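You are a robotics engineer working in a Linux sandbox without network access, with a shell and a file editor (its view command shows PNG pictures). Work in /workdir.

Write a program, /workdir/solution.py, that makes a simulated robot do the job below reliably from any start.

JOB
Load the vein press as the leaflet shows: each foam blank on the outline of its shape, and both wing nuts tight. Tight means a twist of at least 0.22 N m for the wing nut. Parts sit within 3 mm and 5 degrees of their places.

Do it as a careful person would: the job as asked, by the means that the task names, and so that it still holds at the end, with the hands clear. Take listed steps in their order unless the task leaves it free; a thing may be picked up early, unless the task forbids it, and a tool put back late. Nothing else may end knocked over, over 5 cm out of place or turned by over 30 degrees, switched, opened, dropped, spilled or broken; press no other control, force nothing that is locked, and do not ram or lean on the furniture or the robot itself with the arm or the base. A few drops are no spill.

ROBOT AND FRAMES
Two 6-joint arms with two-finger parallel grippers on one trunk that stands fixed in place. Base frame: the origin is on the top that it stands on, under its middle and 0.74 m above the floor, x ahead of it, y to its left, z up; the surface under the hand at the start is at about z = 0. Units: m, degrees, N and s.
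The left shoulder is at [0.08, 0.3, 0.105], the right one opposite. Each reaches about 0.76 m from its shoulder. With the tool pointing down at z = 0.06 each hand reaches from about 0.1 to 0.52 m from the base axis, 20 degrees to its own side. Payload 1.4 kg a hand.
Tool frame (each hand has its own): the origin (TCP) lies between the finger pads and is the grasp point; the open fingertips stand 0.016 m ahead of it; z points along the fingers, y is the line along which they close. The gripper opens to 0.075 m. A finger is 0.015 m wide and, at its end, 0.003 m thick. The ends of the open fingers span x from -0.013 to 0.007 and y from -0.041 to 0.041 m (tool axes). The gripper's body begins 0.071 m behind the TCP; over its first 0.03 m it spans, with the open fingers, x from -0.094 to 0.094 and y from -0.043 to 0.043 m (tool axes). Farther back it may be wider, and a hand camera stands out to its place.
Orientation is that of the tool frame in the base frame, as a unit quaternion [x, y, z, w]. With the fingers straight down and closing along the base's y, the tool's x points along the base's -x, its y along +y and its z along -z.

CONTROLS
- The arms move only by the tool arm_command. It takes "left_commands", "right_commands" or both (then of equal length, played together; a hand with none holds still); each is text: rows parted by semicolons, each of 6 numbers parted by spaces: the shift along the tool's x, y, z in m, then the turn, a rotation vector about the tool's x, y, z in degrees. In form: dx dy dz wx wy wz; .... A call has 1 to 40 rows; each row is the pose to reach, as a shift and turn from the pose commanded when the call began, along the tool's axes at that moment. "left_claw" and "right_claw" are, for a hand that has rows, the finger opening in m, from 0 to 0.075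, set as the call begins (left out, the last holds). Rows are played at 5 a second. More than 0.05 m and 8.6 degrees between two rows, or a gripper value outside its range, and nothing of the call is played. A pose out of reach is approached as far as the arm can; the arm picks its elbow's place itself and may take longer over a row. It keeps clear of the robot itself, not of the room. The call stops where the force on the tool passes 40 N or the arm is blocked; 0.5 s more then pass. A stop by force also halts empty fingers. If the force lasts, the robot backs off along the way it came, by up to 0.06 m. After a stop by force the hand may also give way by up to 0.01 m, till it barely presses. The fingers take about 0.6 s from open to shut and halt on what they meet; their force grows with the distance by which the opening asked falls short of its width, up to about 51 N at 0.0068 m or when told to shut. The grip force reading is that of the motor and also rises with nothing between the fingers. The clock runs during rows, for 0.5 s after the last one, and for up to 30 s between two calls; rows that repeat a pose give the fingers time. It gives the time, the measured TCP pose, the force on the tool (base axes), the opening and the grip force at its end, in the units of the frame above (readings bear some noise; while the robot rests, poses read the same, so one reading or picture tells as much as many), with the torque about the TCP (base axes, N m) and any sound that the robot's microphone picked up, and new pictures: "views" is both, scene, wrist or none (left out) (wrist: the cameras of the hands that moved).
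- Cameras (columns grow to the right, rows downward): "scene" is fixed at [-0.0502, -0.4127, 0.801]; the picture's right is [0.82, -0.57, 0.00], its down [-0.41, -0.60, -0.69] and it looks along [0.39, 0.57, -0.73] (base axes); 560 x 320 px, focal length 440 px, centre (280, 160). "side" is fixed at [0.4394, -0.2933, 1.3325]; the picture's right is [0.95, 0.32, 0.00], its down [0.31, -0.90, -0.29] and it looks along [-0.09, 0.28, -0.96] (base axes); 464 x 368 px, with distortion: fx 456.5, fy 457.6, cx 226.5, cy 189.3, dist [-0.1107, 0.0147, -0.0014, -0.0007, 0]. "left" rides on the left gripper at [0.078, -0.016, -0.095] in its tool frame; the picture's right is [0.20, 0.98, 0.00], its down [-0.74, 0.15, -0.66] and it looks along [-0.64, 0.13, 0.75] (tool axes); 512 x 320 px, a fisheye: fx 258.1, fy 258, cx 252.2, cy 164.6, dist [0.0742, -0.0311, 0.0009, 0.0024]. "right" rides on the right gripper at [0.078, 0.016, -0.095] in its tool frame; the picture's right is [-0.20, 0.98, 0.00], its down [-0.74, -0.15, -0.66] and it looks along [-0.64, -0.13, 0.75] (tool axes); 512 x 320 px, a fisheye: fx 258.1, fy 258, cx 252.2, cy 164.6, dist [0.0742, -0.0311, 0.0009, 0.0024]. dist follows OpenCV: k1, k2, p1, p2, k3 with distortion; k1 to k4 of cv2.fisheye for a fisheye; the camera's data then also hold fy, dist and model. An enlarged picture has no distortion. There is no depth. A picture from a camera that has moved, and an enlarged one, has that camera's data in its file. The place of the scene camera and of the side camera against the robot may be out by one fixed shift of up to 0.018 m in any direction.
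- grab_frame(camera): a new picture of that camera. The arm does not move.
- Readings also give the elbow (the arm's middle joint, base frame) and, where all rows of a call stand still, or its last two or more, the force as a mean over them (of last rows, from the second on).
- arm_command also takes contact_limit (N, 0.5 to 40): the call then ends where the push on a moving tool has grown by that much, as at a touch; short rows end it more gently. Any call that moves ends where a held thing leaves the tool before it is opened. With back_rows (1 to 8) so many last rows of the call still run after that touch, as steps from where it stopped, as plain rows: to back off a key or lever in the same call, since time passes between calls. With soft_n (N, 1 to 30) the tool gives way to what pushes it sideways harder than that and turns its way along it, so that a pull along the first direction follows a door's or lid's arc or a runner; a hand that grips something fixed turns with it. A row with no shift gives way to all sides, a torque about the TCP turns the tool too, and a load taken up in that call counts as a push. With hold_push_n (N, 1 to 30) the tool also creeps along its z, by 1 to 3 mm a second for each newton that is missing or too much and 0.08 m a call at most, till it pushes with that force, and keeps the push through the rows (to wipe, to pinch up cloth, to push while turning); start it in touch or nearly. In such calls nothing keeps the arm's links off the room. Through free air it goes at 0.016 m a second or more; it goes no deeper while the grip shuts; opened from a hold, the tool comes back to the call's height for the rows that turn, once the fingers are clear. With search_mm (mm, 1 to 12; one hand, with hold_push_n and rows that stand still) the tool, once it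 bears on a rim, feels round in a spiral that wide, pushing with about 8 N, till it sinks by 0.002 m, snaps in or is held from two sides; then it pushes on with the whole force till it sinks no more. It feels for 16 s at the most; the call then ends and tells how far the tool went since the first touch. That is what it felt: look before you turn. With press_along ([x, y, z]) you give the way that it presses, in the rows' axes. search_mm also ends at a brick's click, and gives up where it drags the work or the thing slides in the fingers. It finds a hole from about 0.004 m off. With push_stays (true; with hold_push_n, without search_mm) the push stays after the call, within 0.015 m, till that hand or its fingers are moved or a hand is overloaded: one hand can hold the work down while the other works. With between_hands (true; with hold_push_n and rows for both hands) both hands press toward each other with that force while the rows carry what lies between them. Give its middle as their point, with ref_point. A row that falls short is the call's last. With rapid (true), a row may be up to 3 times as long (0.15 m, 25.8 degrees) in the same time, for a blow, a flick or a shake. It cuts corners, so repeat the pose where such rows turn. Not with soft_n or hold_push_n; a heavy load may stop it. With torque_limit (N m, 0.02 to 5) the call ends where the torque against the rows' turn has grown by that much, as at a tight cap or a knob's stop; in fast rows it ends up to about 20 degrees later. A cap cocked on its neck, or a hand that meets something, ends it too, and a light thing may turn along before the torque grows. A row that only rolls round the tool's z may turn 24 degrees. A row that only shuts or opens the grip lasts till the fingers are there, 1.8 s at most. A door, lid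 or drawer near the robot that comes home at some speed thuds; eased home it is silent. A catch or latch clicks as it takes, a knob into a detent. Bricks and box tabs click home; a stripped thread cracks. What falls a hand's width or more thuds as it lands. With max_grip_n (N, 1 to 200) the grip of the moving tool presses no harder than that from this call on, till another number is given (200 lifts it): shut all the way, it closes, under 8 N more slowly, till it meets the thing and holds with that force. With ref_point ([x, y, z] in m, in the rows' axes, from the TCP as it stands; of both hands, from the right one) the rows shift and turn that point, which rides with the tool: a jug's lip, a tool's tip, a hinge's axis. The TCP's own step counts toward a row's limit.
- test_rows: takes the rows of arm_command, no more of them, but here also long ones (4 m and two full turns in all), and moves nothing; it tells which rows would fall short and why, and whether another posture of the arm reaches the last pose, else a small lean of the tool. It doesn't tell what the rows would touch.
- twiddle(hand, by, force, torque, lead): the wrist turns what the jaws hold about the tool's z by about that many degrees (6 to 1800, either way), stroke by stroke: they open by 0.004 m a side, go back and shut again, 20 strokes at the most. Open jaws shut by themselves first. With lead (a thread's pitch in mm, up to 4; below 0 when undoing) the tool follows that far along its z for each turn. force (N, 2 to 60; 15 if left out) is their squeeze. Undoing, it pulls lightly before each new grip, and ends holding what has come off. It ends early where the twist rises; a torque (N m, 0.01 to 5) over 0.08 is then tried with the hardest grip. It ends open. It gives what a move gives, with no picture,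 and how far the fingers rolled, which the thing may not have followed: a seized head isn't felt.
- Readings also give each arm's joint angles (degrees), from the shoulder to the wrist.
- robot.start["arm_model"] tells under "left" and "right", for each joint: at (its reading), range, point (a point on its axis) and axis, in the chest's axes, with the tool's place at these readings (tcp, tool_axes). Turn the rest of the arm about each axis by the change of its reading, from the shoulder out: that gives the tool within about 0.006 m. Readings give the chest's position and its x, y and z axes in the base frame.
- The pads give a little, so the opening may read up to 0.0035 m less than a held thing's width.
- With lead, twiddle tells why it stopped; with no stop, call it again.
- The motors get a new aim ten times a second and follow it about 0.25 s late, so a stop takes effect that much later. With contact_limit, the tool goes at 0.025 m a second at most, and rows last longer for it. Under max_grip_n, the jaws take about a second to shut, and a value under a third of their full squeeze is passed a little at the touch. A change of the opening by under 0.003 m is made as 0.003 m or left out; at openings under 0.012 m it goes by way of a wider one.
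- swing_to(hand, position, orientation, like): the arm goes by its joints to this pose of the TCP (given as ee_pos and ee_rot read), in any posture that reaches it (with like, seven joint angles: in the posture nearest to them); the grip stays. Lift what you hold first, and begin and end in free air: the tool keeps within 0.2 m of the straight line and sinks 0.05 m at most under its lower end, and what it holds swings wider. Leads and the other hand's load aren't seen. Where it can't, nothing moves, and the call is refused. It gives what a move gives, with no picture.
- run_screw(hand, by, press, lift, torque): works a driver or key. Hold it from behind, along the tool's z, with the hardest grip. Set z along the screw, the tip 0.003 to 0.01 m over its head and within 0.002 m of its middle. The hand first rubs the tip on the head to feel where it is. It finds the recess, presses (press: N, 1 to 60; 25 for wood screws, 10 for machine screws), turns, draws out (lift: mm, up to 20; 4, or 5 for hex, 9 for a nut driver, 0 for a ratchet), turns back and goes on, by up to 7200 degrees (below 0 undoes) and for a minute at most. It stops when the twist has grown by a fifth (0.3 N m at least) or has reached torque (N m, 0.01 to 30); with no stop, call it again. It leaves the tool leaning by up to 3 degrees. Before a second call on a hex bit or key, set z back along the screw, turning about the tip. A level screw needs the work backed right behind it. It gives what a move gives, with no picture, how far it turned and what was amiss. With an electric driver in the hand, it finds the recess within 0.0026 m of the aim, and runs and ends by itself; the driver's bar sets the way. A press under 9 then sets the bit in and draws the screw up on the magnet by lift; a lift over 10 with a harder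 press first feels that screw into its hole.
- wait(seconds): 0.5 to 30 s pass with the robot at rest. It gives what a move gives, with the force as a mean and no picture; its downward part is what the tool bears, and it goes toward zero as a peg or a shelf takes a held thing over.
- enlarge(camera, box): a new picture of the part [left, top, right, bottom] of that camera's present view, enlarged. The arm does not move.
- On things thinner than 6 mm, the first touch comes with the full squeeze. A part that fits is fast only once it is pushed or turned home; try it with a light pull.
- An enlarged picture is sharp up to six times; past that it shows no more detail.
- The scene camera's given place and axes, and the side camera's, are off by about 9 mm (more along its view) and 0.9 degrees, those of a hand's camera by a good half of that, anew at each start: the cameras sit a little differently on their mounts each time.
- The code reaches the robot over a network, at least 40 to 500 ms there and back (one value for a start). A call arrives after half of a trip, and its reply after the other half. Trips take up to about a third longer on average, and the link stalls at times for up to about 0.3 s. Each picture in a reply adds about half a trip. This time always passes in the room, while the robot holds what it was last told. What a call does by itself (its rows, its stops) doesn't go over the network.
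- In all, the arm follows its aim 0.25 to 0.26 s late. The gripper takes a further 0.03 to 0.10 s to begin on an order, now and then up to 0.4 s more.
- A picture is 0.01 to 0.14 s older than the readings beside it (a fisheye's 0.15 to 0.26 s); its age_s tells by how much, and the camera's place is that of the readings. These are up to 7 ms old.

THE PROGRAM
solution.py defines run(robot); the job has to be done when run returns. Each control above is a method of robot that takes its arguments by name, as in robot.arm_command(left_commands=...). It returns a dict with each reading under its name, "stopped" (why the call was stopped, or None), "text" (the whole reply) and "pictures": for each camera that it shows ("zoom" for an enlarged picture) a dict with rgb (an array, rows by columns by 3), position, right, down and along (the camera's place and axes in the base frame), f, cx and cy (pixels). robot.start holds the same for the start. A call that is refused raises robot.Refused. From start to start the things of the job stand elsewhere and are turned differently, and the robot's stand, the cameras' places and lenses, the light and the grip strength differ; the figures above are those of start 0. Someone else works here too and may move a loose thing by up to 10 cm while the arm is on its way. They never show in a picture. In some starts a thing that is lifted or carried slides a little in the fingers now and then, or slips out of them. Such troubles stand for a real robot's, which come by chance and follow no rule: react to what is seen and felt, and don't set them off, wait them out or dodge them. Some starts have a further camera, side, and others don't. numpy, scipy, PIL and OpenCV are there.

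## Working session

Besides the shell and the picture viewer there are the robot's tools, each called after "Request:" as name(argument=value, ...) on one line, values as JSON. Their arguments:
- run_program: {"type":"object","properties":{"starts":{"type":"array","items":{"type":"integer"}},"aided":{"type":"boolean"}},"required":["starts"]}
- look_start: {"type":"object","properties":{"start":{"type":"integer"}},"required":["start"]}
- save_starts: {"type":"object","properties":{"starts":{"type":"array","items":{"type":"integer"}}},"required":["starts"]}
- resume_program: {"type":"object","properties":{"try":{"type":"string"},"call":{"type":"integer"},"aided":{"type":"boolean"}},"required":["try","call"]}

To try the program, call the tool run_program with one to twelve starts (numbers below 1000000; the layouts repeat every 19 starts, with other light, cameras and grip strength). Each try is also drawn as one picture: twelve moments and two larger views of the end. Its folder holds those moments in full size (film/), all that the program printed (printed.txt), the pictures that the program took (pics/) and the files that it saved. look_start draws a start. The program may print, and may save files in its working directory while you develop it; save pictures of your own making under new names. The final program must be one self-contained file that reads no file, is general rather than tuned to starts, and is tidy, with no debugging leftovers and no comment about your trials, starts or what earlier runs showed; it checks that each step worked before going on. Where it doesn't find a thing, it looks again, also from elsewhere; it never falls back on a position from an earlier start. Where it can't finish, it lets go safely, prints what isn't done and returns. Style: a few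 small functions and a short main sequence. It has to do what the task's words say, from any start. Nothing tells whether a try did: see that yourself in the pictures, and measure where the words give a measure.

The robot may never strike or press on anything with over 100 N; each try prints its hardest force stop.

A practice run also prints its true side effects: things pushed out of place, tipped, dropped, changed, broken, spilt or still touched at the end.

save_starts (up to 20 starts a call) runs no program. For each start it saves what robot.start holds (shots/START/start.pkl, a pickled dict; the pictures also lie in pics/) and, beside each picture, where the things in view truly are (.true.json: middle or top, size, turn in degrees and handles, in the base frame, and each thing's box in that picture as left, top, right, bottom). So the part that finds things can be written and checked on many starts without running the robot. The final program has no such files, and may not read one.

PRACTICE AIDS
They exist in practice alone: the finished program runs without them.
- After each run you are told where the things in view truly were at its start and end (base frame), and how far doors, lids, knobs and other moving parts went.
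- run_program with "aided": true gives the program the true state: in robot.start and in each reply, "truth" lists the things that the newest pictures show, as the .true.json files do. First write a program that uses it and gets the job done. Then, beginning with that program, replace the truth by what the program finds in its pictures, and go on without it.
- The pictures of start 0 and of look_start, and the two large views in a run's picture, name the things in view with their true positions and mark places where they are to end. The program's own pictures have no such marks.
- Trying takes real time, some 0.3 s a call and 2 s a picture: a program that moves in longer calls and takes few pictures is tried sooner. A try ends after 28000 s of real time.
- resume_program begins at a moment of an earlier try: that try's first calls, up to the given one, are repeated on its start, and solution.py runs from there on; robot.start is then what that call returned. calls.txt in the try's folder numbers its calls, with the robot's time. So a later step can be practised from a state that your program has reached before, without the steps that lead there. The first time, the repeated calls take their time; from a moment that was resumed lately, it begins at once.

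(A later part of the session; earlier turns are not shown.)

```bash
cd /workdir; cat src/h_move.py src/i_hold.py
```

```text
# ---------------------------------------------------------------- getting about

def gap(one, T, other, place):
    """How far two shapes are apart, at the least."""
    T = inv(place) @ T
    apart = other.distance(carry(T, [one.middle]))[0] - one.radius
    if apart > 30 * MM:
        return apart
    return min(other.distance(carry(T, one.cloud)).min(), one.distance(carry(inv(T), other.cloud)).min())


def clear(shapes, T, obstacles, margin):
    return all(gap(shape, T @ at, *obstacle) > margin for shape, at in shapes for obstacle in obstacles)


def hand(opening):
    return [(FINGERS[0], shift(y=opening / 2)), (FINGERS[1], shift(y=-opening / 2)), (PALM, UPRIGHT), (WRIST, UPRIGHT)]


def ground(scene):
    """What the fingertips may touch: the table, the board and what has been put on the posts."""
    return [(TABLE, UPRIGHT), (BOARD, scene.board.T), (BASE, scene.base.T)] + [
        (part.shape, part.T) for part in scene.known() if part.parent is scene.base]


def clutter(scene, but=None):
    """What has to be given a berth."""
    return [(MAST, UPRIGHT), (BACKDROP, scene.ahead()), (STANDS, scene.ahead())] + [
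        (part.shape, part.T) for part in scene.known() if part.parent is None and part not in (but, scene.base)]


def obstacles(scene):
    if scene.base.local is None:
        return [(MAST, UPRIGHT), (UNSEEN, UPRIGHT)]
    return ground(scene) + clutter(scene)


def load(scene, arm):
    return [(part.shape, part.local) for part in scene.known() if part.parent is arm]


def parked(arm):
    side = arm.chain.side
    return arm.chain.solve(shift(0.26, side * 0.38, 0.2) @ turn("z", side * 25 * DEG) @ DOWN @ turn("y", -25 * DEG))


def search(free, here, goal, scatter):
    """Joint angles that lead from here to the goal by free legs: two random trees are grown until they meet."""
    trees = [[here]], [[goal]]
    for count in range(1200):
        grown, other = trees[count % 2], trees[1 - count % 2]
        aim = scatter(grown[0][0], count)
        path = min(grown, key=lambda path: norm(path[-1] - aim))
        if free(path[-1], aim):
            grown.append(path + [aim])
            link = min(other, key=lambda path: norm(path[-1] - aim))
            if free(aim, link[-1]):
                return (grown[-1] + link[::-1])[::-1 if count % 2 else 1][1:]
    raise Trouble("no free way")


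def drive(scene, arm, goal, opening=None):
    """Takes the arm to these joint angles, over the top of whatever is in the way."""
    if arm.adrift:
        arm.swing(arm.q + arm.offsets)
    here, others = arm.q + arm.offsets, obstacles(scene)
    shapes = hand(max(arm.opening, opening or 0)) + load(scene, arm)
    low, high = (arm.chain.range + arm.offsets[:, None] + [3 * DEG, -3 * DEG]).T
    room = [min(gap(shape, arm.chain.tool(q) @ at, *other) for shape, at in shapes for other in others) for q in (here, goal)]
    if room[1] < 2 * MM:
        raise Trouble("no room for the hand")

    def margin(q):
        return min(25 * MM, *(np.minimum(room, 12 * MM) - 2 * MM + 0.04 * norm([q - here, q - goal], axis=1)))

    def free(first, last):
        return all(clear(shapes, arm.chain.tool(q), others, margin(q)) for q in arm.between(first, last, 15 * MM)[::-1])

    def scatter(q, count):
        lift = np.array([0, -0.7, -0.5, 0.3, 0, 0]) * (4, 8, 13, 18)[count // 2 % 4] * min(1 + count / 100, 3)
        return np.clip(q + (lift + scene.dice.normal(0, min(count / 8, norm(lift) / 2), 6)) * DEG, low, high)

    aims = arm.route([goal] if free(here, goal) else search(free, here, goal, scatter), 45 * MM)
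    arm.play(aims + aims[-1:] * 2, claw=opening)


def travel(scene, arm, T, opening=None):
    """Takes the tool to the pose T, with the other arm out of the way."""
    goal = arm.joints_for(T, 2 * DEG)
    if goal is None:
        raise Trouble("out of reach")
    for other in scene.arms:
        if other is not arm:
            park(scene, other)
    drive(scene, arm, goal, opening)


def park(scene, arm):
    if norm(arm.q + arm.offsets - parked(arm)) > 15 * DEG:
        drive(scene, arm, parked(arm))


def retreat(scene, arm):
    """Lifts the hand till it is clear of everything, or as far as it goes."""
    shapes, others, T = hand(arm.opening) + load(scene, arm), obstacles(scene), arm.T
    for _ in range(12):
        if clear(shapes, T, others, 12 * MM) or arm.joints_for(shift(z=10 * MM) @ T, 1.6 * DEG) is None:
            break
        T = shift(z=10 * MM) @ T
    if T[2, 3] > arm.T[2, 3]:
        arm.slide(T, shake=0)


def vantage(scene, arm, point, distance):
    """A tool pose from which the camera looks steeply down on the point, or None."""
    mount, others, options = inv(arm.camera.local), obstacles(scene), []
    for yaw, pitch, roll in scene.dice.uniform((-180, -35, -35), (180, 35, 35), (1000, 3)) * DEG:
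        sight = shift(*point) @ turn("z", yaw) @ DOWN @ turn("x", pitch) @ turn("y", roll)
        T = sight @ shift(z=-distance * scene.dice.uniform(0.9, 1.1)) @ turn("x", -19 * DEG) @ mount
        if arm.joints_for(T, 7 * DEG) is not None and T[1, 3] * arm.chain.side > -0.12:
            options.append((math.hypot(pitch, roll) + scene.dice.uniform(0, 15 * DEG), T))
    options.sort(key=lambda option: option[0])
    return next((T for _, T in options if clear(hand(0.075) + load(scene, arm), T, others, 30 * MM)), None)


def glance(scene, arm, point, distance, opening=None):
    """Takes a wide picture of the point from a good place. Gives it as a shot, or None if there is no such place."""
    T = vantage(scene, arm, point, distance)
    if T is None:
        return None
    travel(scene, arm, T, opening)
    return arm, arm.reply, arm.shoot()


def measure_fingers(scene, arm):
    """Finds how the camera sits on the hand, from the fingers at two openings."""
    for opening in (0.075, 0.045):
        arm.grip(opening)
        picture = arm.shoot(carry(arm.T, [0, 0, 0]), 0.055)
        for thing in arm.fingers:
            scene.track(arm, picture, thing)


def survey(scene):
    """Looks the table over with both hands."""
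    shots = []
    for arm in scene.arms:
        arm.swing(parked(arm))
    for arm, ys in zip(scene.arms[::-1], ((-0.25, -0.13, -0.01, 0.11), (0.0, 0.11, 0.22, 0.33, 0.44))):
        for count, y in enumerate(ys):
            shots.append(glance(scene, arm, (0.29 + 0.08 * (count % 2), y, 0), 0.35, 0.0))
            if count == 1:
                measure_fingers(scene, arm)
    replies = [arm.reply for arm in scene.arms]
    scene.take_stock([shot for shot in shots if shot])
    for arm, reply in zip(scene.arms, replies):
        arm.read(reply)


def views(scene, near):
    """Shots from one place after another: first of the point, if there is one, then of the whole table."""
    places = carry(scene.ahead(), [(x, y, 0) for x in (-0.07, -0.3) for y in (0, 0.15, -0.15, 0.3, -0.3)])
    for point in ([] if near is None else 2 * [near * [1, 1, 0]]) + 2 * list(places):
        for arm in scene.arms if point[1] > -0.03 else scene.arms[::-1]:
            with suppress(Trouble):
                shot = glance(scene, arm, point, 0.32, None if load(scene, arm) else 0.0)
                if shot:
                    yield shot
                    break


def find(scene, part):
    """Looks for a part whose place is not known, beginning where it was last seen."""
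    for shot in views(scene, part.last) if part.local is None else ():
        scene.review(shot, [other for other in scene.parts if other.local is None])
        if part.local is not None:
            break
    if part.local is None:
        raise Trouble("the %s is not to be found" % part.name)


def find_press(scene, arm):
    """Looks for the press, with all that is on it, after it was not found in its place."""
    for shot in views(scene, scene.base.T[:3, 3]):
        if scene.spot_press(shot):
            return
    raise Trouble("the press is not to be found")


def look(scene, arm, thing, wide=True):
    """Measures the thing anew from where the hand is. Tells whether it was there."""
    fits = [scene.track(arm, arm.shoot(), thing)] if wide else []
    long = thing.shape.radius > 0.08
    for x in POSTS if long else (0,):
        point = carry(thing.T, [x * MM, 0, (70 * MM if thing is scene.base else thing.shape.middle[2])])
        if arm.wide.shows(carry(inv(arm.camera.T), [point]), -40)[0]:
            fits.append(scene.track(arm, arm.shoot(point, 0.045 if long else thing.shape.radius + 8 * MM), thing))
    fits = [fit for fit in fits if fit is not None]
    return bool(fits) and min(fits) > 0.3 and max(fits) > 0.6


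# ---------------------------------------------------------------- how to take a part, and where to

Hold = namedtuple("Hold", "cost arm tool width rest")
Goal = namedtuple("Goal", "anchor local")

PAD = np.array([1.5, 0, 12]) * MM
SLAB_GRIP = (0, 15, -15, 30, -30), (3,), (0,), (0, -10, 10, -20, 20, -30, -40)
BLANK_GRIP = (-2.5, 0), (0, 12, -12, 24, -24), (0, -10, 10, -20, 20, -30)
GRIPS = {  # the width, then choices of the place along the part, the fingertips' height, the hand's turn and its lean
    MOULD: (56, *SLAB_GRIP), PALE_MOULD: (56, *SLAB_GRIP), BAR: (32, *SLAB_GRIP),
    LEAF: (44, (-7,), *BLANK_GRIP), PETAL: (48, (14,), *BLANK_GRIP),
    WASHER: (22, (0,), (2,), range(0, 180, 20), (0, -15, 15, -30)),
    NUT: (17, (0,), (3,), (0,), (-15, -25, -5))}


def pinch(lean):
    """The tool with its pads on the origin, leaning by that many degrees, the camera's side up."""
    return DOWN @ turn("y", lean * DEG) @ shift(*-PAD)


def opening_for(width):
    return min(width + 16 * MM, 0.075)


def by_cost(holds):
    return sorted(holds, key=lambda hold: hold.cost - 0.2 * hold.arm.chain.side)


def upright_holds(scene, part):
    width, *choices = GRIPS[part.shape]
    holds = []
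    for x, height, yaw, lean, flip in itertools.product(*choices, (0, 180)):
        tips = carry(pinch(lean), FINGERS[0].corners)[:, 2].min()
        tool = shift(x * MM, 0, height * MM - tips) @ turn("z", (yaw + flip) * DEG) @ pinch(lean)
        cost = abs(lean - choices[3][0]) / 10 + abs(x - choices[0][0]) / 15 + height - choices[1][0] + abs(yaw) / 10 * (part.shape in BLANKS)
        holds += [Hold(cost, arm, tool, width * MM, shift(z=max(0, -height * MM))) for arm in scene.arms]
    return by_cost(holds)


def stance(part, kept=0.0):
    """The pose that holds refer to: the part's own, but for a lying nut with only that share of its roll."""
    T = part.T
    if T[2, 2] > 0.7:
        return T
    roll = math.atan2(T[2, 0], T[2, 1])
    return T @ turn("z", kept * math.sin(roll) * math.copysign(1, T[2, 1]) - roll)


def grounded(shape, T, level):
    return shift(z=level - carry(T, shape.corners)[:, 2].min()) @ T


def wing_holds(scene, leans):
    """Holds on the wing tips of a lying nut, each with the pose, as upright as may be, in which it can set it down."""
    holds = []
    for lean in leans:
        tool = turn("z", math.copysign(90 * DEG, lean)) @ pinch(lean)
        tip = min(carry(tool, FINGERS[0].corners), key=lambda corner: corner[1])
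        tool = shift(0, -8.5 * MM - tip[1], 19 * MM - tip[2]) @ tool
        tilt = abs(lean - np.clip(lean, -51, 38))
        holds += [Hold(tilt / 6, arm, tool, 43 * MM, grounded(NUT, turn("x", tilt * DEG), 0)) for arm in scene.arms]
    return by_cost(holds)


def carrying_holds(scene):
    """Holds that move a lying nut as it lies: on both ends of its hub, or from above on its wing tips."""
    ends = [Hold(abs(lean + 15) / 15, arm, shift(0, 4.5 * MM, 6.5 * MM) @ turn("x", -90 * DEG) @ turn("z", yaw * DEG)
                 @ pinch(lean), 13 * MM, None) for arm, yaw, lean in itertools.product(scene.arms, (0, 180), (-15, 0, -30, 15))]
    return [hold._replace(rest=LYING) for hold in by_cost(ends) + wing_holds(scene, (90, -90, 75, -75))]


def headroom(scene, goal):
    """How far above its place the part has to start: over the posts, or a little way up."""
    if goal.anchor is scene.board:
        return HOVER
    return POST_TOP - (inv(scene.base.T) @ goal.anchor.T @ goal.local)[2, 3] + 20 * MM


def can(scene, part, T, hold, rise=HOVER):
    """Whether the hand can have the part at T in this hold, and above it."""
    tool, shapes = T @ hold.tool, hand(opening_for(hold.width))
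    if any(hold.arm.joints_for(shift(z=z) @ tool, 4 * DEG) is None for z in (0, rise)):
        return False
    below, around = [(shape, at) for shape, at in ground(scene) if shape is not part.shape or norm(at - part.T) > 0], clutter(scene, part)
    return (clear(shapes[:2] + hand(hold.width)[:2], tool, below, -0.7 * MM) and clear(shapes[:2], tool, around, 2.5 * MM)
            and clear(shapes[2:], tool, below + [(part.shape, T)], 7 * MM) and clear(shapes[2:], tool, around, 14 * MM))


def can_end(scene, part, goal, hold):
    """Whether the hand can put the part at its goal in this hold, and give a nut its first turn there."""
    place = goal.anchor.T @ goal.local @ hold.rest
    turns = np.linspace(0, -FIRST_TURN, 8) if part.shape is NUT else ()
    return (all(hold.arm.joints_for(place @ turn("z", angle) @ hold.tool, 6 * DEG) is not None for angle in turns)
            and can(scene, part, place, hold, headroom(scene, goal)))


def free_places(scene, part):
    """Bare places on the board, the roomiest and nearest to the robot's middle first."""
    ahead, others, places = scene.ahead(), clutter(scene, part) + ground(scene)[2:], []
    for x, y in itertools.product(np.arange(-0.27, -0.03, 0.02), np.arange(-0.29, 0.3, 0.02)):
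        point = carry(ahead, [(x, y, BOARD_TOP + 4 * MM)])
        room = min(shape.distance(carry(inv(T), point))[0] for shape, T in others)
        if room > 0.03:
            places.append((norm(point[0, :2] - [0.26, 0]) - 2 * min(room, 0.06), point[0]))
    for _, point in sorted(places, key=lambda place: place[0]):
        for yaw in range(0, 360, 30):
            T = shift(*point[:2], BOARD_TOP) @ turn("z", yaw * DEG)
            if scene.on_board(carry(T, part.shape.corners), -8 * MM).all() and clear([(part.shape, UPRIGHT)], T, others, 12 * MM):
                yield T


def relay(scene, part, firsts, lasts):
    """One of the first holds, and a bare place to go to with it where the part then allows one of the last, if any."""
    for place in free_places(scene, part) if firsts and lasts != [] else ():
        first = next((hold for hold in firsts[:20] if can(scene, part, place @ hold.rest, hold)), None)
        if first and (lasts is None or any(can(scene, part, settled(place @ first.rest), hold) for hold in lasts[:60])):
            return first, Goal(scene.board, inv(scene.board.T) @ place @ first.rest)
    return None


def settled(T):
    """The pose in which a part comes to rest that is let go on the board at T."""
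    return T if T[2, 2] < 0.7 else shift(*T[:2, 3], BOARD_TOP) @ turn("z", heading(T))


def plan(scene, part, goals):
    """A hold on the part and where to take it: to one of the goals, or to a place where it can be taken better."""
    here = lambda holds: [hold for hold in holds if can(scene, part, stance(part), hold)]
    holds = upright_holds(scene, part)
    lasts = [hold for hold in holds if any(can_end(scene, part, goal, hold) for goal in goals)]
    if part.T[2, 2] < 0.7:
        righting = wing_holds(scene, (48, 54, 60, -60, -66, -72))
        firsts = here(righting)
        way = (relay(scene, part, firsts, lasts) or relay(scene, part, firsts, holds) or
               relay(scene, part, here(carrying_holds(scene)), righting))
    else:
        way = next(((hold, goal) for hold in here(lasts) for goal in goals if can_end(scene, part, goal, hold)),
                   None) or relay(scene, part, here(holds), lasts)
    if way is None:
        raise Trouble("no way to take the " + part.name)
    return way


def replan(scene, part, goals):
    """Where to take a part as it now sits in the hand: to one of the goals, or else to any bare place."""
    arm, tool = part.parent, inv(part.local)
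    tips = min(carry(tool @ at, shape.corners)[:, 2].min() for shape, at in hand(arm.opening)[:2])
    hold = Hold(0, arm, tool, arm.opening, shift(z=max(0, -tips)))
    way = next(((hold, goal) for goal in goals if can_end(scene, part, goal, hold)), None)
    if way is None:
        rests = [grounded(NUT, turn("x", tilt * DEG), 0) for tilt in (0, 15, 25)] if part.shape is NUT else []
        lying = [shift(z=MM) @ LYING @ turn("z", heading(tool @ turn("y", 90 * DEG)) - 90 * DEG)] * (part.shape is NUT)
        way = relay(scene, part, [hold._replace(rest=rest) for rest in [hold.rest, *rests, *lying]], None)
    if way is None:
        raise Trouble("no place for the " + part.name)
    return way
```

```bash
cd /workdir; cat src/j_job.py src/k_nuts.py
```

```text
# ---------------------------------------------------------------- taking and placing

def lose(part, why):
    if part.local is not None:
        part.last, part.local, part.parent, part.outline = carry(part.T, part.shape.middle), None, None, None
    raise Trouble("the %s %s" % (part.name, why))


def confirm(scene, arm, part, wide=True):
    """Measures a part that the hand has come to; searches the picture for it if it has been moved."""
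    if not look(scene, arm, part, wide):
        if part is scene.base:
            find_press(scene, arm)
            raise Trouble("the press has been moved")
        lose(part, "is not where it was")


def check_held(scene, part, wide=True):
    """Measures how the part sits in the fingers, where it may have slid or swung."""
    arm = part.parent
    if arm.opening < 8 * MM:
        lose(part, "is not in the hand")
    if part.shape in BLANKS:
        part.outline = part.shape.squashed(part.local[1, :3], arm.opening)
    part.loosen(1.5, 1.5)
    if look(scene, arm, part, wide):
        return
    shot, held, fits = arm.shoot(), part.local, []
    for swing, x, z in itertools.product((0, 12, -12, 25, -25), (0, 7, -7), (0, 7)):
        guess = inv(arm.camera.local) @ shift(*PAD + [x * MM, 0, z * MM]) @ turn("y", swing * DEG) @ shift(*-PAD) @ held
        fits.append(scene.fit(arm, shot, part, guess, 4, 3))
    quality, seen = max(fits, key=lambda fit: fit[0])
    part.put(arm.camera.T @ seen, 4, 3, arm)
    if quality < 0.5 or not look(scene, arm, part):
        part.put(arm.T @ held, 4, 3, arm)
        raise Trouble("the %s does not show in the fingers" % part.name)


def pick(scene, part, hold):
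    arm, expected = hold.arm, stance(part)
    above = lambda rise: shift(z=rise) @ stance(part, 0.3) @ hold.tool
    travel(scene, arm, above(HOVER), opening_for(hold.width))
    scene.lay(part, part.T)
    confirm(scene, arm, part)
    if part.shape is WASHER:
        part.local = part.local @ turn("z", heading(expected) - heading(part.T))
    off = twist_of(inv(expected) @ stance(part))
    if norm(off[:3]) > 8 * DEG or norm(off[3:]) > 8 * MM:
        raise Trouble("the %s needs another hold" % part.name)
    arm.settle(above(20 * MM), 3 * MM)
    confirm(scene, arm, part, False)
    arm.settle(above(4 * MM), 1 * MM, shake=0.8)
    arm.slide(above(0), shake=0.7)
    lifted = above(HOVER)
    if part.shape in BLANKS:
        arm.grip(np.ptp(carry(inv(hold.tool), part.shape.corners)[:, 1]) - 4 * MM)
    else:
        arm.grip(0.0, 200 if part.T[2, 2] > 0.7 else 18)
    say("gripped", arm.opening, arm.reply[arm.hand + "_grasp_force"], twist_of(inv(above(0)) @ arm.T) / UNITS)
    part.put(part.T, 2, 2, arm)
    arm.slide(lifted, shake=0)
    check_held(scene, part)


def let_go(scene, part, goal, rise):
    arm = part.parent
    arm.grip(opening_for(arm.opening))
    part.outline = None
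    if goal.anchor is scene.board:
        part.put(settled(part.T), (1, 1, 5), (4, 4, 1))
    elif part.shape in BLANKS:
        part.put(goal.anchor.T @ goal.local, (0.3, 0.3, 4), (3, 3, 0.3), scene.base)
    else:
        part.put(goal.anchor.T @ goal.local, (0.1, 0.1, 0.3), (0.4, 0.4, 0.1), scene.base)
    arm.slide(shift(z=rise) @ arm.T, 15 * MM, shake=0)


def sight(scene, part, goal, wide=True):
    """Measures the held part and the press that it is to go on, from one place."""
    if goal.anchor is not scene.board:
        scene.base.loosen((0, 0, 0.2), (0.3, 0.3, 0))
        confirm(scene, part.parent, scene.base, wide)
        if goal.anchor is not scene.base:
            look(scene, part.parent, goal.anchor, False)
    check_held(scene, part, False)


def target(part, goal, rise=0.0):
    """The tool's pose that holds the part so far above its goal, or the fingertips if they reach lower."""
    place = goal.anchor.T @ goal.local
    tool = place @ inv(part.local)
    tips = min(carry(tool @ at, shape.corners)[:, 2].min() for shape, at in hand(part.parent.opening)[:2])
    return shift(z=rise + max(0, carry(place, part.shape.corners)[:, 2].min() - tips)) @ tool


def approach(scene, part, goal, rise):
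    """Brings the part over its goal; a slab goes to one side, where it leaves the posts in view."""
    arm, over = part.parent, target(part, goal, rise)
    asides = (0.05, -0.08) if goal.anchor is scene.base and part.shape in SLABS else ()
    start = next((T for T in (over @ shift(y=y * arm.chain.side) for y in asides) if arm.joints_for(T) is not None
                  and clear(hand(arm.opening) + load(scene, arm), T, obstacles(scene), 8 * MM)), over)
    travel(scene, arm, start)
    arm.settle(start, 3 * MM)
    sight(scene, part, goal)


def set_down(scene, part, goal):
    arm, rise = part.parent, headroom(scene, goal)
    approach(scene, part, goal, rise)
    arm.settle(target(part, goal, 10 * MM), 1 * MM)
    sight(scene, part, goal, False)
    arm.settle(target(part, goal, 2.5 * MM), 0.7 * MM, shake=0.8)
    report(scene, part, goal)
    arm.slide(target(part, goal), shake=0.5)
    report(scene, part, goal)
    let_go(scene, part, goal, rise)


def line_up(scene, part, goal):
    """Holds the part just over the posts. Gives the height from which it came."""
    arm, rise = part.parent, headroom(scene, goal)
    approach(scene, part, goal, rise)
    arm.settle(target(part, goal, rise - 10 * MM), 1 * MM)
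    if part.shape in SLABS:
        check_held(scene, part, False)
    else:
        sight(scene, part, goal, False)
    arm.settle(target(part, goal, rise - 16 * MM), 0.5 * MM)
    report(scene, part, goal)
    return rise


def thread(scene, part, goal):
    """Lowers the part over the posts, a little at a time."""
    arm, rise = part.parent, line_up(scene, part, goal)
    for height in [*np.arange(rise - 28 * MM, 4 * MM, -14 * MM), -1 * MM]:
        arm.slide(target(part, goal, height), shake=0.7)
        say("down", round(height * 1e3), twist_of(inv(target(part, goal, height)) @ arm.T) / UNITS, arm.reply[arm.hand + "_ft_force"])
        if arm.T[2, 3] - target(part, goal, max(height, 0))[2, 3] > 4 * MM:
            raise Trouble("the %s does not go down" % part.name)
    report(scene, part, goal)
    let_go(scene, part, goal, rise)


def check_placed(scene, arm, part, goal):
    """Looks at the part that was let go, from elsewhere if need be. Tells whether it sits at its goal."""
    for retry in range(3):
        if retry:
            glance(scene, arm, part.T[:3, 3], 0.24)
        if look(scene, arm, part):
            break
    else:
        lose(part, "is not where it was put")
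    if part.shape in BLANKS and goal.anchor is not scene.board:
        look(scene, arm, goal.anchor, False)
    off = twist_of(inv(goal.anchor.T @ goal.local) @ part.T)
    say("placed", off / UNITS)
    return goal.anchor is not scene.board and (
        part.shape not in BLANKS or abs(off[2]) < 2.5 * DEG and norm(off[3:5]) < 1.7 * MM)


def put(scene, part, goal):
    arm = part.parent
    (start_nut if part.shape is NUT else thread)(scene, part, goal) if goal.anchor is scene.base else set_down(scene, part, goal)
    return check_placed(scene, arm, part, goal)


def recover(scene, part, trouble):
    """Gets the hands into free air after a step that failed."""
    say("TROUBLE", trouble)
    dump(scene, "trouble%d" % scene.arms[0].robot.n)
    with suppress(Trouble):
        if "left the tool" in str(trouble) and part.parent in scene.arms:
            lose(part, "has slipped out")
    for arm in scene.arms:
        with suppress(Trouble):
            retreat(scene, arm)


def bring(scene, part, goals):
    """Gets the part to one of the goals, taking it anew as often as that needs."""
    mishaps = 0
    for _ in range(16):
        try:
            find(scene, part)
            if part.parent not in scene.arms:
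                hold, goal = plan(scene, part, goals)
                say("plan", part.name, hold.arm.hand, hold.cost, twist_of(hold.tool) / UNITS, goal.anchor.name)
                pick(scene, part, hold)
                mishaps = 0
            else:
                hold, goal = replan(scene, part, goals if mishaps < 3 else [])
            if goal.anchor is scene.board:
                goal = Goal(scene.board, grounded(part.shape, goal.local @ hold.tool @ part.local, BOARD_TOP))
            if put(scene, part, goal):
                return
        except Trouble as trouble:
            mishaps += 1
            recover(scene, part, trouble)
    raise Trouble("the %s could not be placed" % part.name)


def on_posts(scene, height, x=0, yaws=(0,)):
    return [Goal(scene.base, shift(x * MM, 0, height * MM) @ turn("z", yaw * DEG)) for yaw in yaws]


# ---------------------------------------------------------------- the wing nuts

def go_round(arm, centre, tool, first, last, step=7, **options):
    """Takes the tool round the upright through the centre, from one angle to another."""
    angles = np.linspace(first, last, int(abs(last - first) / (step * DEG)) + 2)[1:]
    corners = [arm.joints_for(centre @ turn("z", angle) @ tool, 0) for angle in angles]
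    if any(q is None for q in corners):
        raise Trouble("out of reach")
    aims = arm.route(corners)
    arm.play(aims + aims[-1:], **options)


def start_nut(scene, nut, goal):
    """Presses the nut lightly on its post and turns it, till a light pull shows that the thread has caught."""
    arm = nut.parent
    line_up(scene, nut, goal)
    arm.slide(target(nut, goal, -4 * MM), shake=0.7)
    report(scene, nut, goal)
    centre, tool = scene.base.T @ goal.local, inv(nut.local)
    with suppress(Trouble):
        go_round(arm, shift(z=-4 * MM) @ centre, tool, 0, -FIRST_TURN, torque_limit=TWIST)
    pressed = arm.T
    arm.slide(shift(z=7 * MM) @ pressed, shake=0.6)
    say("pull", (arm.T[2, 3] - pressed[2, 3]) / MM, (inv(centre) @ pressed @ nut.local)[:3, 3] / MM)
    if arm.T[2, 3] - pressed[2, 3] > 3 * MM:
        raise Trouble("the wing nut has not caught")
    arm.slide(pressed, shake=0)
    turned = heading(inv(centre) @ nut.T)
    arm.grip(WINGS_CLEAR)
    nut.put(centre @ shift(z=turned / math.tau * PITCH) @ turn("z", turned), (0.3, 0.3, 5), 0.3, scene.base)


def turning_hold(scene, nut):
    """The hold in which a hand can turn the nut farthest on its post, and the angles between which it can."""
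    centre, spans = scene.base.T @ shift(*nut.local[:3, 3]), []
    for hold in upright_holds(scene, nut):
        wide = hold._replace(width=43 * MM)
        free = 2 * "".join("-+"[can(scene, nut, centre @ turn("z", angle * DEG), wide, 0)] for angle in range(0, 360, 5))
        span = max(free.split("-"), key=len)
        spans.append((len(span), hold, free.index(span) * 5 * DEG))
        if len(span) > 41:
            break
    length, hold, low = max(spans, key=lambda span: span[0])
    if length < 37:
        raise Trouble("no hand can turn the wing nut")
    spare = (length - 37) * 5 * DEG
    return hold, low + spare / 4, low + spare * 3 / 4 + math.pi


def stroke(scene, nut, hold, first, last):
    """Grips the nut's hub, turns it and lets go. Tells whether the twist stopped the hand."""
    arm, centre = hold.arm, scene.base.T @ shift(*nut.local[:3, 3])
    arm.slide(centre @ turn("z", first) @ hold.tool, shake=0.7)
    arm.grip(0.0)
    try:
        if abs(arm.opening - 16 * MM) > 3 * MM:
            raise Trouble("the fingers have missed the wing nut")
        go_round(arm, centre, hold.tool, first, last, 7 if nut.local[2, 3] > SEAT + 1.2 * MM else 3, torque_limit=TWIST)
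        return False
    except Trouble as trouble:
        if "torque grew" not in str(trouble):
            raise
        return True
    finally:
        turned = (heading(inv(centre) @ arm.T @ inv(hold.tool)) - first + 1.5 * math.pi) % math.tau - 1.5 * math.pi
        say("stroke", round(turned / DEG), nut.local[2, 3] / MM, arm.reply[arm.hand + "_ft_torque"])
        nut.local = shift(*nut.local[:3, 3]) @ shift(z=turned / math.tau * PITCH) @ turn("z", first + turned)
        arm.grip(WINGS_CLEAR)


def screw(scene, nut, down_to):
    """Turns the nut down to that height by half turns. Tells whether the twist stopped it first."""
    hold, low, high = turning_hold(scene, nut)
    arm, angle = hold.arm, None
    for count in range(24):
        left = (nut.local[2, 3] - down_to) / PITCH * math.tau
        if left < 20 * DEG:
            return False
        if angle is None:
            angle = high - (high - heading(nut.local)) % math.pi
            tool = scene.base.T @ shift(*nut.local[:3, 3]) @ turn("z", angle) @ hold.tool
            rise = next(z for z in (0.04, 0.03, 0.02, 0.01, 0) if z == 0 or arm.joints_for(shift(z=z) @ tool) is not None)
            travel(scene, arm, shift(z=rise) @ tool, WINGS_CLEAR)
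        if count % 4 == 0:
            confirm(scene, arm, scene.base)
            nut.loosen((0, 0, 8), 0.1)
            look(scene, arm, nut, False)
        first = high - (high - heading(nut.local)) % math.pi
        go_round(arm, scene.base.T @ shift(*nut.local[:3, 3]), hold.tool, angle, first)
        angle = max(low, first - left, first - math.pi)
        if stroke(scene, nut, hold, first, angle):
            return True
    return False
```

```bash
cd /workdir; cat dev/harness.py dev/why.py dev/plans.py; cat solution.py
```

```text
"""Dev harness: loads src, records calls, saves overlays, compares with the truth."""
import glob,pickle,time,os,traceback,sys
for _f in sorted(glob.glob('/workdir/src/[a-z]_*.py')): exec(compile(open(_f).read(),_f,'exec'))
np.set_printoptions(precision=1,suppress=True,linewidth=170)
from PIL import Image
LOG=open('log.txt','w',buffering=1)
def say(*a): print(*a,file=LOG)
class Rec:
    def __init__(s,robot): s.r=robot;s.start=robot.start;s.Refused=robot.Refused;s.n=0;s.truth={};s.t=0;s.log=[];s.note(robot.start)
    def note(s,o):
        s.t=o.get('t',s.t)
        if o.get('truth'): s.fresh=o['truth']
    def __getattr__(s,n):
        if n.startswith('__'): raise AttributeError(n)
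        def f(**kw):
            o=getattr(s.r,n)(**kw); s.n+=1; s.note(o)
            if o.get('stopped') or n in('twiddle',): say('  #',s.n,n,o.get('stopped'),o['text'][:300].replace('\n',' | ') if n=='twiddle' else '')
            for k in o:
                if 'sound' in k or 'heard' in k: say('  #',s.n,k,o[k])
            return o
        return f
def overlay(pic,items,scale=1,gamma=1):
    im=cv2.resize((255*(pic.rgb/255)**gamma).astype(np.uint8),None,fx=scale,fy=scale,interpolation=cv2.INTER_CUBIC)
    for shape,T,others in items:
        e,o=visible_edges(pic,shape,T,others)
        if len(e):
            for (x,y),k in zip((pic.project(carry(T,e[:,0]))+.5)*scale-.5,o): cv2.circle(im,(int(x*8),int(y*8)),6,(0,255,255) if k else (255,0,255),-1,cv2.LINE_AA,3)
    return im
def Ttruth(t,part):
    T=turn('z',t['yaw']*DEG); T[:3,3]=t['centre']; return T@shift(*-part.shape.middle)
UNITS=np.r_[[DEG]*3,[MM]*3]
FRAME=[np.eye(4)]
def truth_of(R,p):
    c=carry(inv(FRAME[0])@p.T,p.shape.middle)
    ts=[t for t in getattr(R,'fresh',[]) if p.name.split()[-1 if p.name in('press base','board') else 0] in t['name'] and 'leaflet' not in t['name'] and 'yaw' in t]
    return min(ts,key=lambda t:norm(t['centre']-c)) if ts else None
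def err(R,p):
    t=truth_of(R,p)
    if t is None: return None
    if p.shape is BASE and abs((math.degrees(math.atan2(p.T[1,0],p.T[0,0]))-t['yaw']+180)%360-180)<10: FRAME[0]=p.T@inv(Ttruth(t,p))
    T=inv(FRAME[0])@p.T
    d=(carry(T,p.shape.middle+([.001,-.002,0] if p.shape is LEAF else np.zeros(3)))-t['centre'])*1e3
    m=360 if p.shape in KEYED+BLANKS else 180
    return np.r_[d,(math.degrees(math.atan2(T[1,0],T[0,0]))-t['yaw']+m/2)%m-m/2]
def report(scene,part,goal):
    """true place of the held part against the base, and the believed one"""
    R=scene.arms[0].robot; arm=part.parent
    if not hasattr(R,'fresh'): return
    R.grab_frame(camera=arm.hand)
    tb,tp=truth_of(R,scene.base),truth_of(R,part)
    rel=inv(scene.base.T)@part.T
    bel=np.r_[carry(rel,part.shape.middle+([.001,-.002,0] if part.shape is LEAF else np.zeros(3)))*1e3,math.degrees(math.atan2(rel[1,0],rel[0,0])),math.degrees(math.acos(min(1,rel[2,2])))]
    tr=None if not(tb and tp) else np.r_[carry(inv(Ttruth(tb,scene.base)),tp['centre'])*1e3,(tp['yaw']-tb['yaw']+180)%360-180,tp['tilt']]
    say('   #%d REPORT'%R.n,part.name,'believed',bel,'true',tr)
_track=Scene.track
def track(self,arm,picture,thing,guess=None,enough=.6):
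    before=inv(arm.camera.T)@thing.T
    q=_track(self,arm,picture,thing,guess,enough)
    if q is not None and thing.name!='finger' and getattr(self,'verbose',True):
        R=arm.robot; d=twist_of(inv(before)@inv(arm.camera.T)@thing.T)
        if picture.bend is None or q<.6 or norm(d[3:])>.004:
            say('   #%d %s %s %s q%.2f moved'%(R.n,arm.hand[0],'wide' if picture.bend is not None else 'zoom',thing.name,q),np.r_[d[:3]/DEG,d[3:]/MM],'err',err(R,thing))
    if getattr(self,'verbose',True) and thing.name!='finger':
        os.makedirs('ov',exist_ok=True)
        if thing.shape is NUT and picture.bend is None and q: pickle.dump((picture.rgb.astype(np.uint8),picture.f,picture.centre,picture.tan,inv(arm.camera.T)@thing.T,[inv(arm.camera.T)@f.T for f in arm.fingers],q),open('ov/nut%04d.pkl'%arm.robot.n,'wb'))
        Image.fromarray(overlay(picture,[(p.outline or p.shape,inv(arm.camera.T)@p.T,self.hiders(arm,p)+[(o.shape,inv(arm.camera.T)@o.T,0) for o in self.known() if o.parent is p]) for p in (self.known() if picture.bend is None else [thing])])).save('ov/%04d.jpg'%arm.robot.n,quality=92)
    return q
Scene.track=track
def dump(scene,name):
    R=scene.arms[0].robot
    for a in scene.arms: a.robot=None
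    shapes={id(v):k for k,v in globals().items() if isinstance(v,Shape)}; shapes.update({id(f):('FINGERS',i) for i,f in enumerate(FINGERS)})
    shapes.update({id(globals()[k]):k for k in 'TAN SLATE TEAL CREAM BLUE SILVER STEEL GREEN RED BLACK GOLD'.split()})
    if hasattr(scene,'goal'): scene.goal=tuple(scene.goal)
    class P(pickle.Pickler):
        def persistent_id(s,o): return shapes.get(id(o))
    with open('%s.pkl'%name,'wb') as f: P(f).dump((R.n,scene))
    for a in scene.arms: a.robot=R
    say('== checkpoint',name,'call',R.n,'t',R.t)
def restore(R,path):
    class U(pickle.Unpickler):
        def persistent_load(s,k): return FINGERS[k[1]] if isinstance(k,tuple) else globals()[k]
    R.n,scene=U(open(path,'rb')).load()
    for a in scene.arms: a.robot=R
    for t in scene.belief.members: t.__dict__.setdefault('outline',None)
    if hasattr(scene,'goal'): scene.goal=Goal(*scene.goal)
    return scene
def stock(scene):
    R=scene.arms[0].robot
    say('offsets',[a.errors[:6]/DEG for a in scene.arms])
    for p in [scene.board]+scene.parts: say('  ',p.name,None if p.local is None else (np.round(p.T[:3,3]*1e3),round(math.degrees(math.atan2(p.T[1,0],p.T[0,0]))),round(float(p.keyed),1),err(R,p)))
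def nuts(R): say('      nuts',[(t['centre'],t['yaw'],t['tilt'],t['foot_top_z']) for t in getattr(R,'fresh',[]) if 'nut' in t['name']])
from off4 import *
import harness
def why(scene, part, T, hold, rise=HOVER):
    tool, shapes = T @ hold.tool, hand(opening_for(hold.width))
    for z in (0,rise):
        q=hold.arm.chain.solve(shift(z=z)@tool)
        if q is None: return 'far'
        if hold.arm.joints_for(shift(z=z) @ tool, 4 * DEG) is None: return 'lim%s'%np.round(q/DEG)
    g=lambda ss,ob:min(gap(s,tool@at,*o) for s,at in ss for o in ob)*1e3
    return 'gr%.1f cl%.1f palm%.1f wrist%.1f'%(g(shapes[:2],ground(scene)),g(shapes[:2],clutter(scene,part)),g(shapes[2:3],ground(scene)+clutter(scene,part)),g(shapes[3:],ground(scene)+clutter(scene,part)))
if __name__=='__main__':
  R=Fake(None); S=restore(R,'/tmp/s21.pkl') if os.path.exists('/tmp/s21.pkl') else None
  if S is None:
    R,S,shots=loadshots('/workdir/runs/011_start21'); S.take_stock(shots); R.n=R.t=0; dump(S,'/tmp/s21')
  for p,g in ((S.teal,on_posts(S,12)[0]),(S.leaf,on_posts(S,28)[0])):
    for h in upright_holds(S,p):
        if h.arm.hand=='left' and abs(h.tool[0,3])<.025 and h.cost<3.1: print(p.name,twist_of(h.tool)/UNITS,why(S,p,p.T,h),'|',why(S,p,g.anchor.T@g.local,h,headroom(S,g)))
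from why import *
def world(s):
    R=Fake(pickle.load(open(f'/workdir/shots/{s}/start.pkl','rb'))); S=Scene(R); th=layout(s)
    ext=json.load(open('/workdir/dev/extra.json')).get(str(s),[]) if os.path.exists('/workdir/dev/extra.json') else []
    for p in [S.board]+S.parts:
        key=p.name.split()[-1 if p.name in('press base','board') else 0]
        t=[t for t in th if key in t['name'] and 'leaflet' not in t['name'] and 'yaw' in t and (key not in('blue',) or 'mould' in t['name'])][0]; th.remove(t)
        T=Ttruth(t,p)
        if p is S.board: T[2,3]=0
        if p.shape is NUT and t['tilt']>45:
            T=shift(*t['centre'])@turn('z',t['yaw']*DEG)@turn('x',90*DEG)@shift(z=-12*MM)
            if t['centre'][2]<.012:
                c=[T@turn('z',a*DEG) for a in (17,-17)]; T=shift(z=.0005)@max(c,key=lambda T:gap(NUT,T,BOARD,S.board.T))
        elif p is not S.board and p.shape not in BLANKS: T[2,3]=.009*(t['centre'][2]>p.shape.middle[2]+.004)
        elif p.shape in BLANKS: T[2,3]=.017
        p.put(T,0,0)
    return S
def jobs(S):
    yield S.teal,on_posts(S,14)
    yield S.leaf,[Goal(S.teal,shift(z=14*MM))]
    yield S.cream,on_posts(S,31)
    yield S.petal,[Goal(S.cream,shift(z=14*MM))]
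    yield S.blue,on_posts(S,48)
    yield S.bar,on_posts(S,62,0,(0,180))
    for w,x in zip(sorted(S.washers,key=lambda w:-w.T[1,3]),POSTS): yield w,on_posts(S,76,x,range(0,360,20))
    for w,x in zip(sorted(S.nuts,key=lambda w:-w.T[1,3]),POSTS): yield w,on_posts(S,92,x,range(0,360,20))
if __name__=='__main__':
  for s in map(int,sys.argv[1:]):
    S=world(s); o=[]; t0=time.time()
    for p,gs in jobs(S):
        w=p.name[:4]+':'
        for k in range(5):
            try: h,g=plan(S,p,gs)
            except Trouble: w+='FAIL'; p.put(gs[0].anchor.T@gs[0].local,0,0,S.base); break
            w+='%s%.1f'%(h.arm.hand[0],h.cost); T=g.anchor.T@g.local
            if g.anchor is S.board: p.put(settled(T,LYING if T[2,2]<.5 else UPRIGHT),0,0); w+='>'
            else: p.put(T,0,0,S.base); break
        o.append(w)
    print(s,' '.join(o),'%.0fs'%(time.time()-t0),flush=True)
import sys; sys.path.insert(0,'/workdir/dev')
from harness import *
def run(robot):
    R=Rec(robot); scene=restore(R,'/workdir/runs/029_start19/started.pkl')
    try:
        A=max(scene.nuts,key=lambda n:n.T[2,3]); arm=A.parent; B=[n for n in scene.nuts if n is not A][0]
        y=heading(inv(scene.base.T)@A.T); arm.grip(WINGS_CLEAR)
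        A.put(scene.base.T@shift(.07,0,.0918)@turn('z',y),(.3,.3,5),.3,scene.base)
        say(screw(scene,A,SEAT+.3*MM)); nuts(R); dump(scene,'A')
        bring(scene,B,on_posts(scene,92.3,-70,range(0,360,10))); dump(scene,'Bon')
        say(screw(scene,B,SEAT+.3*MM)); nuts(R); dump(scene,'B')
    except Exception: say(traceback.format_exc())
```

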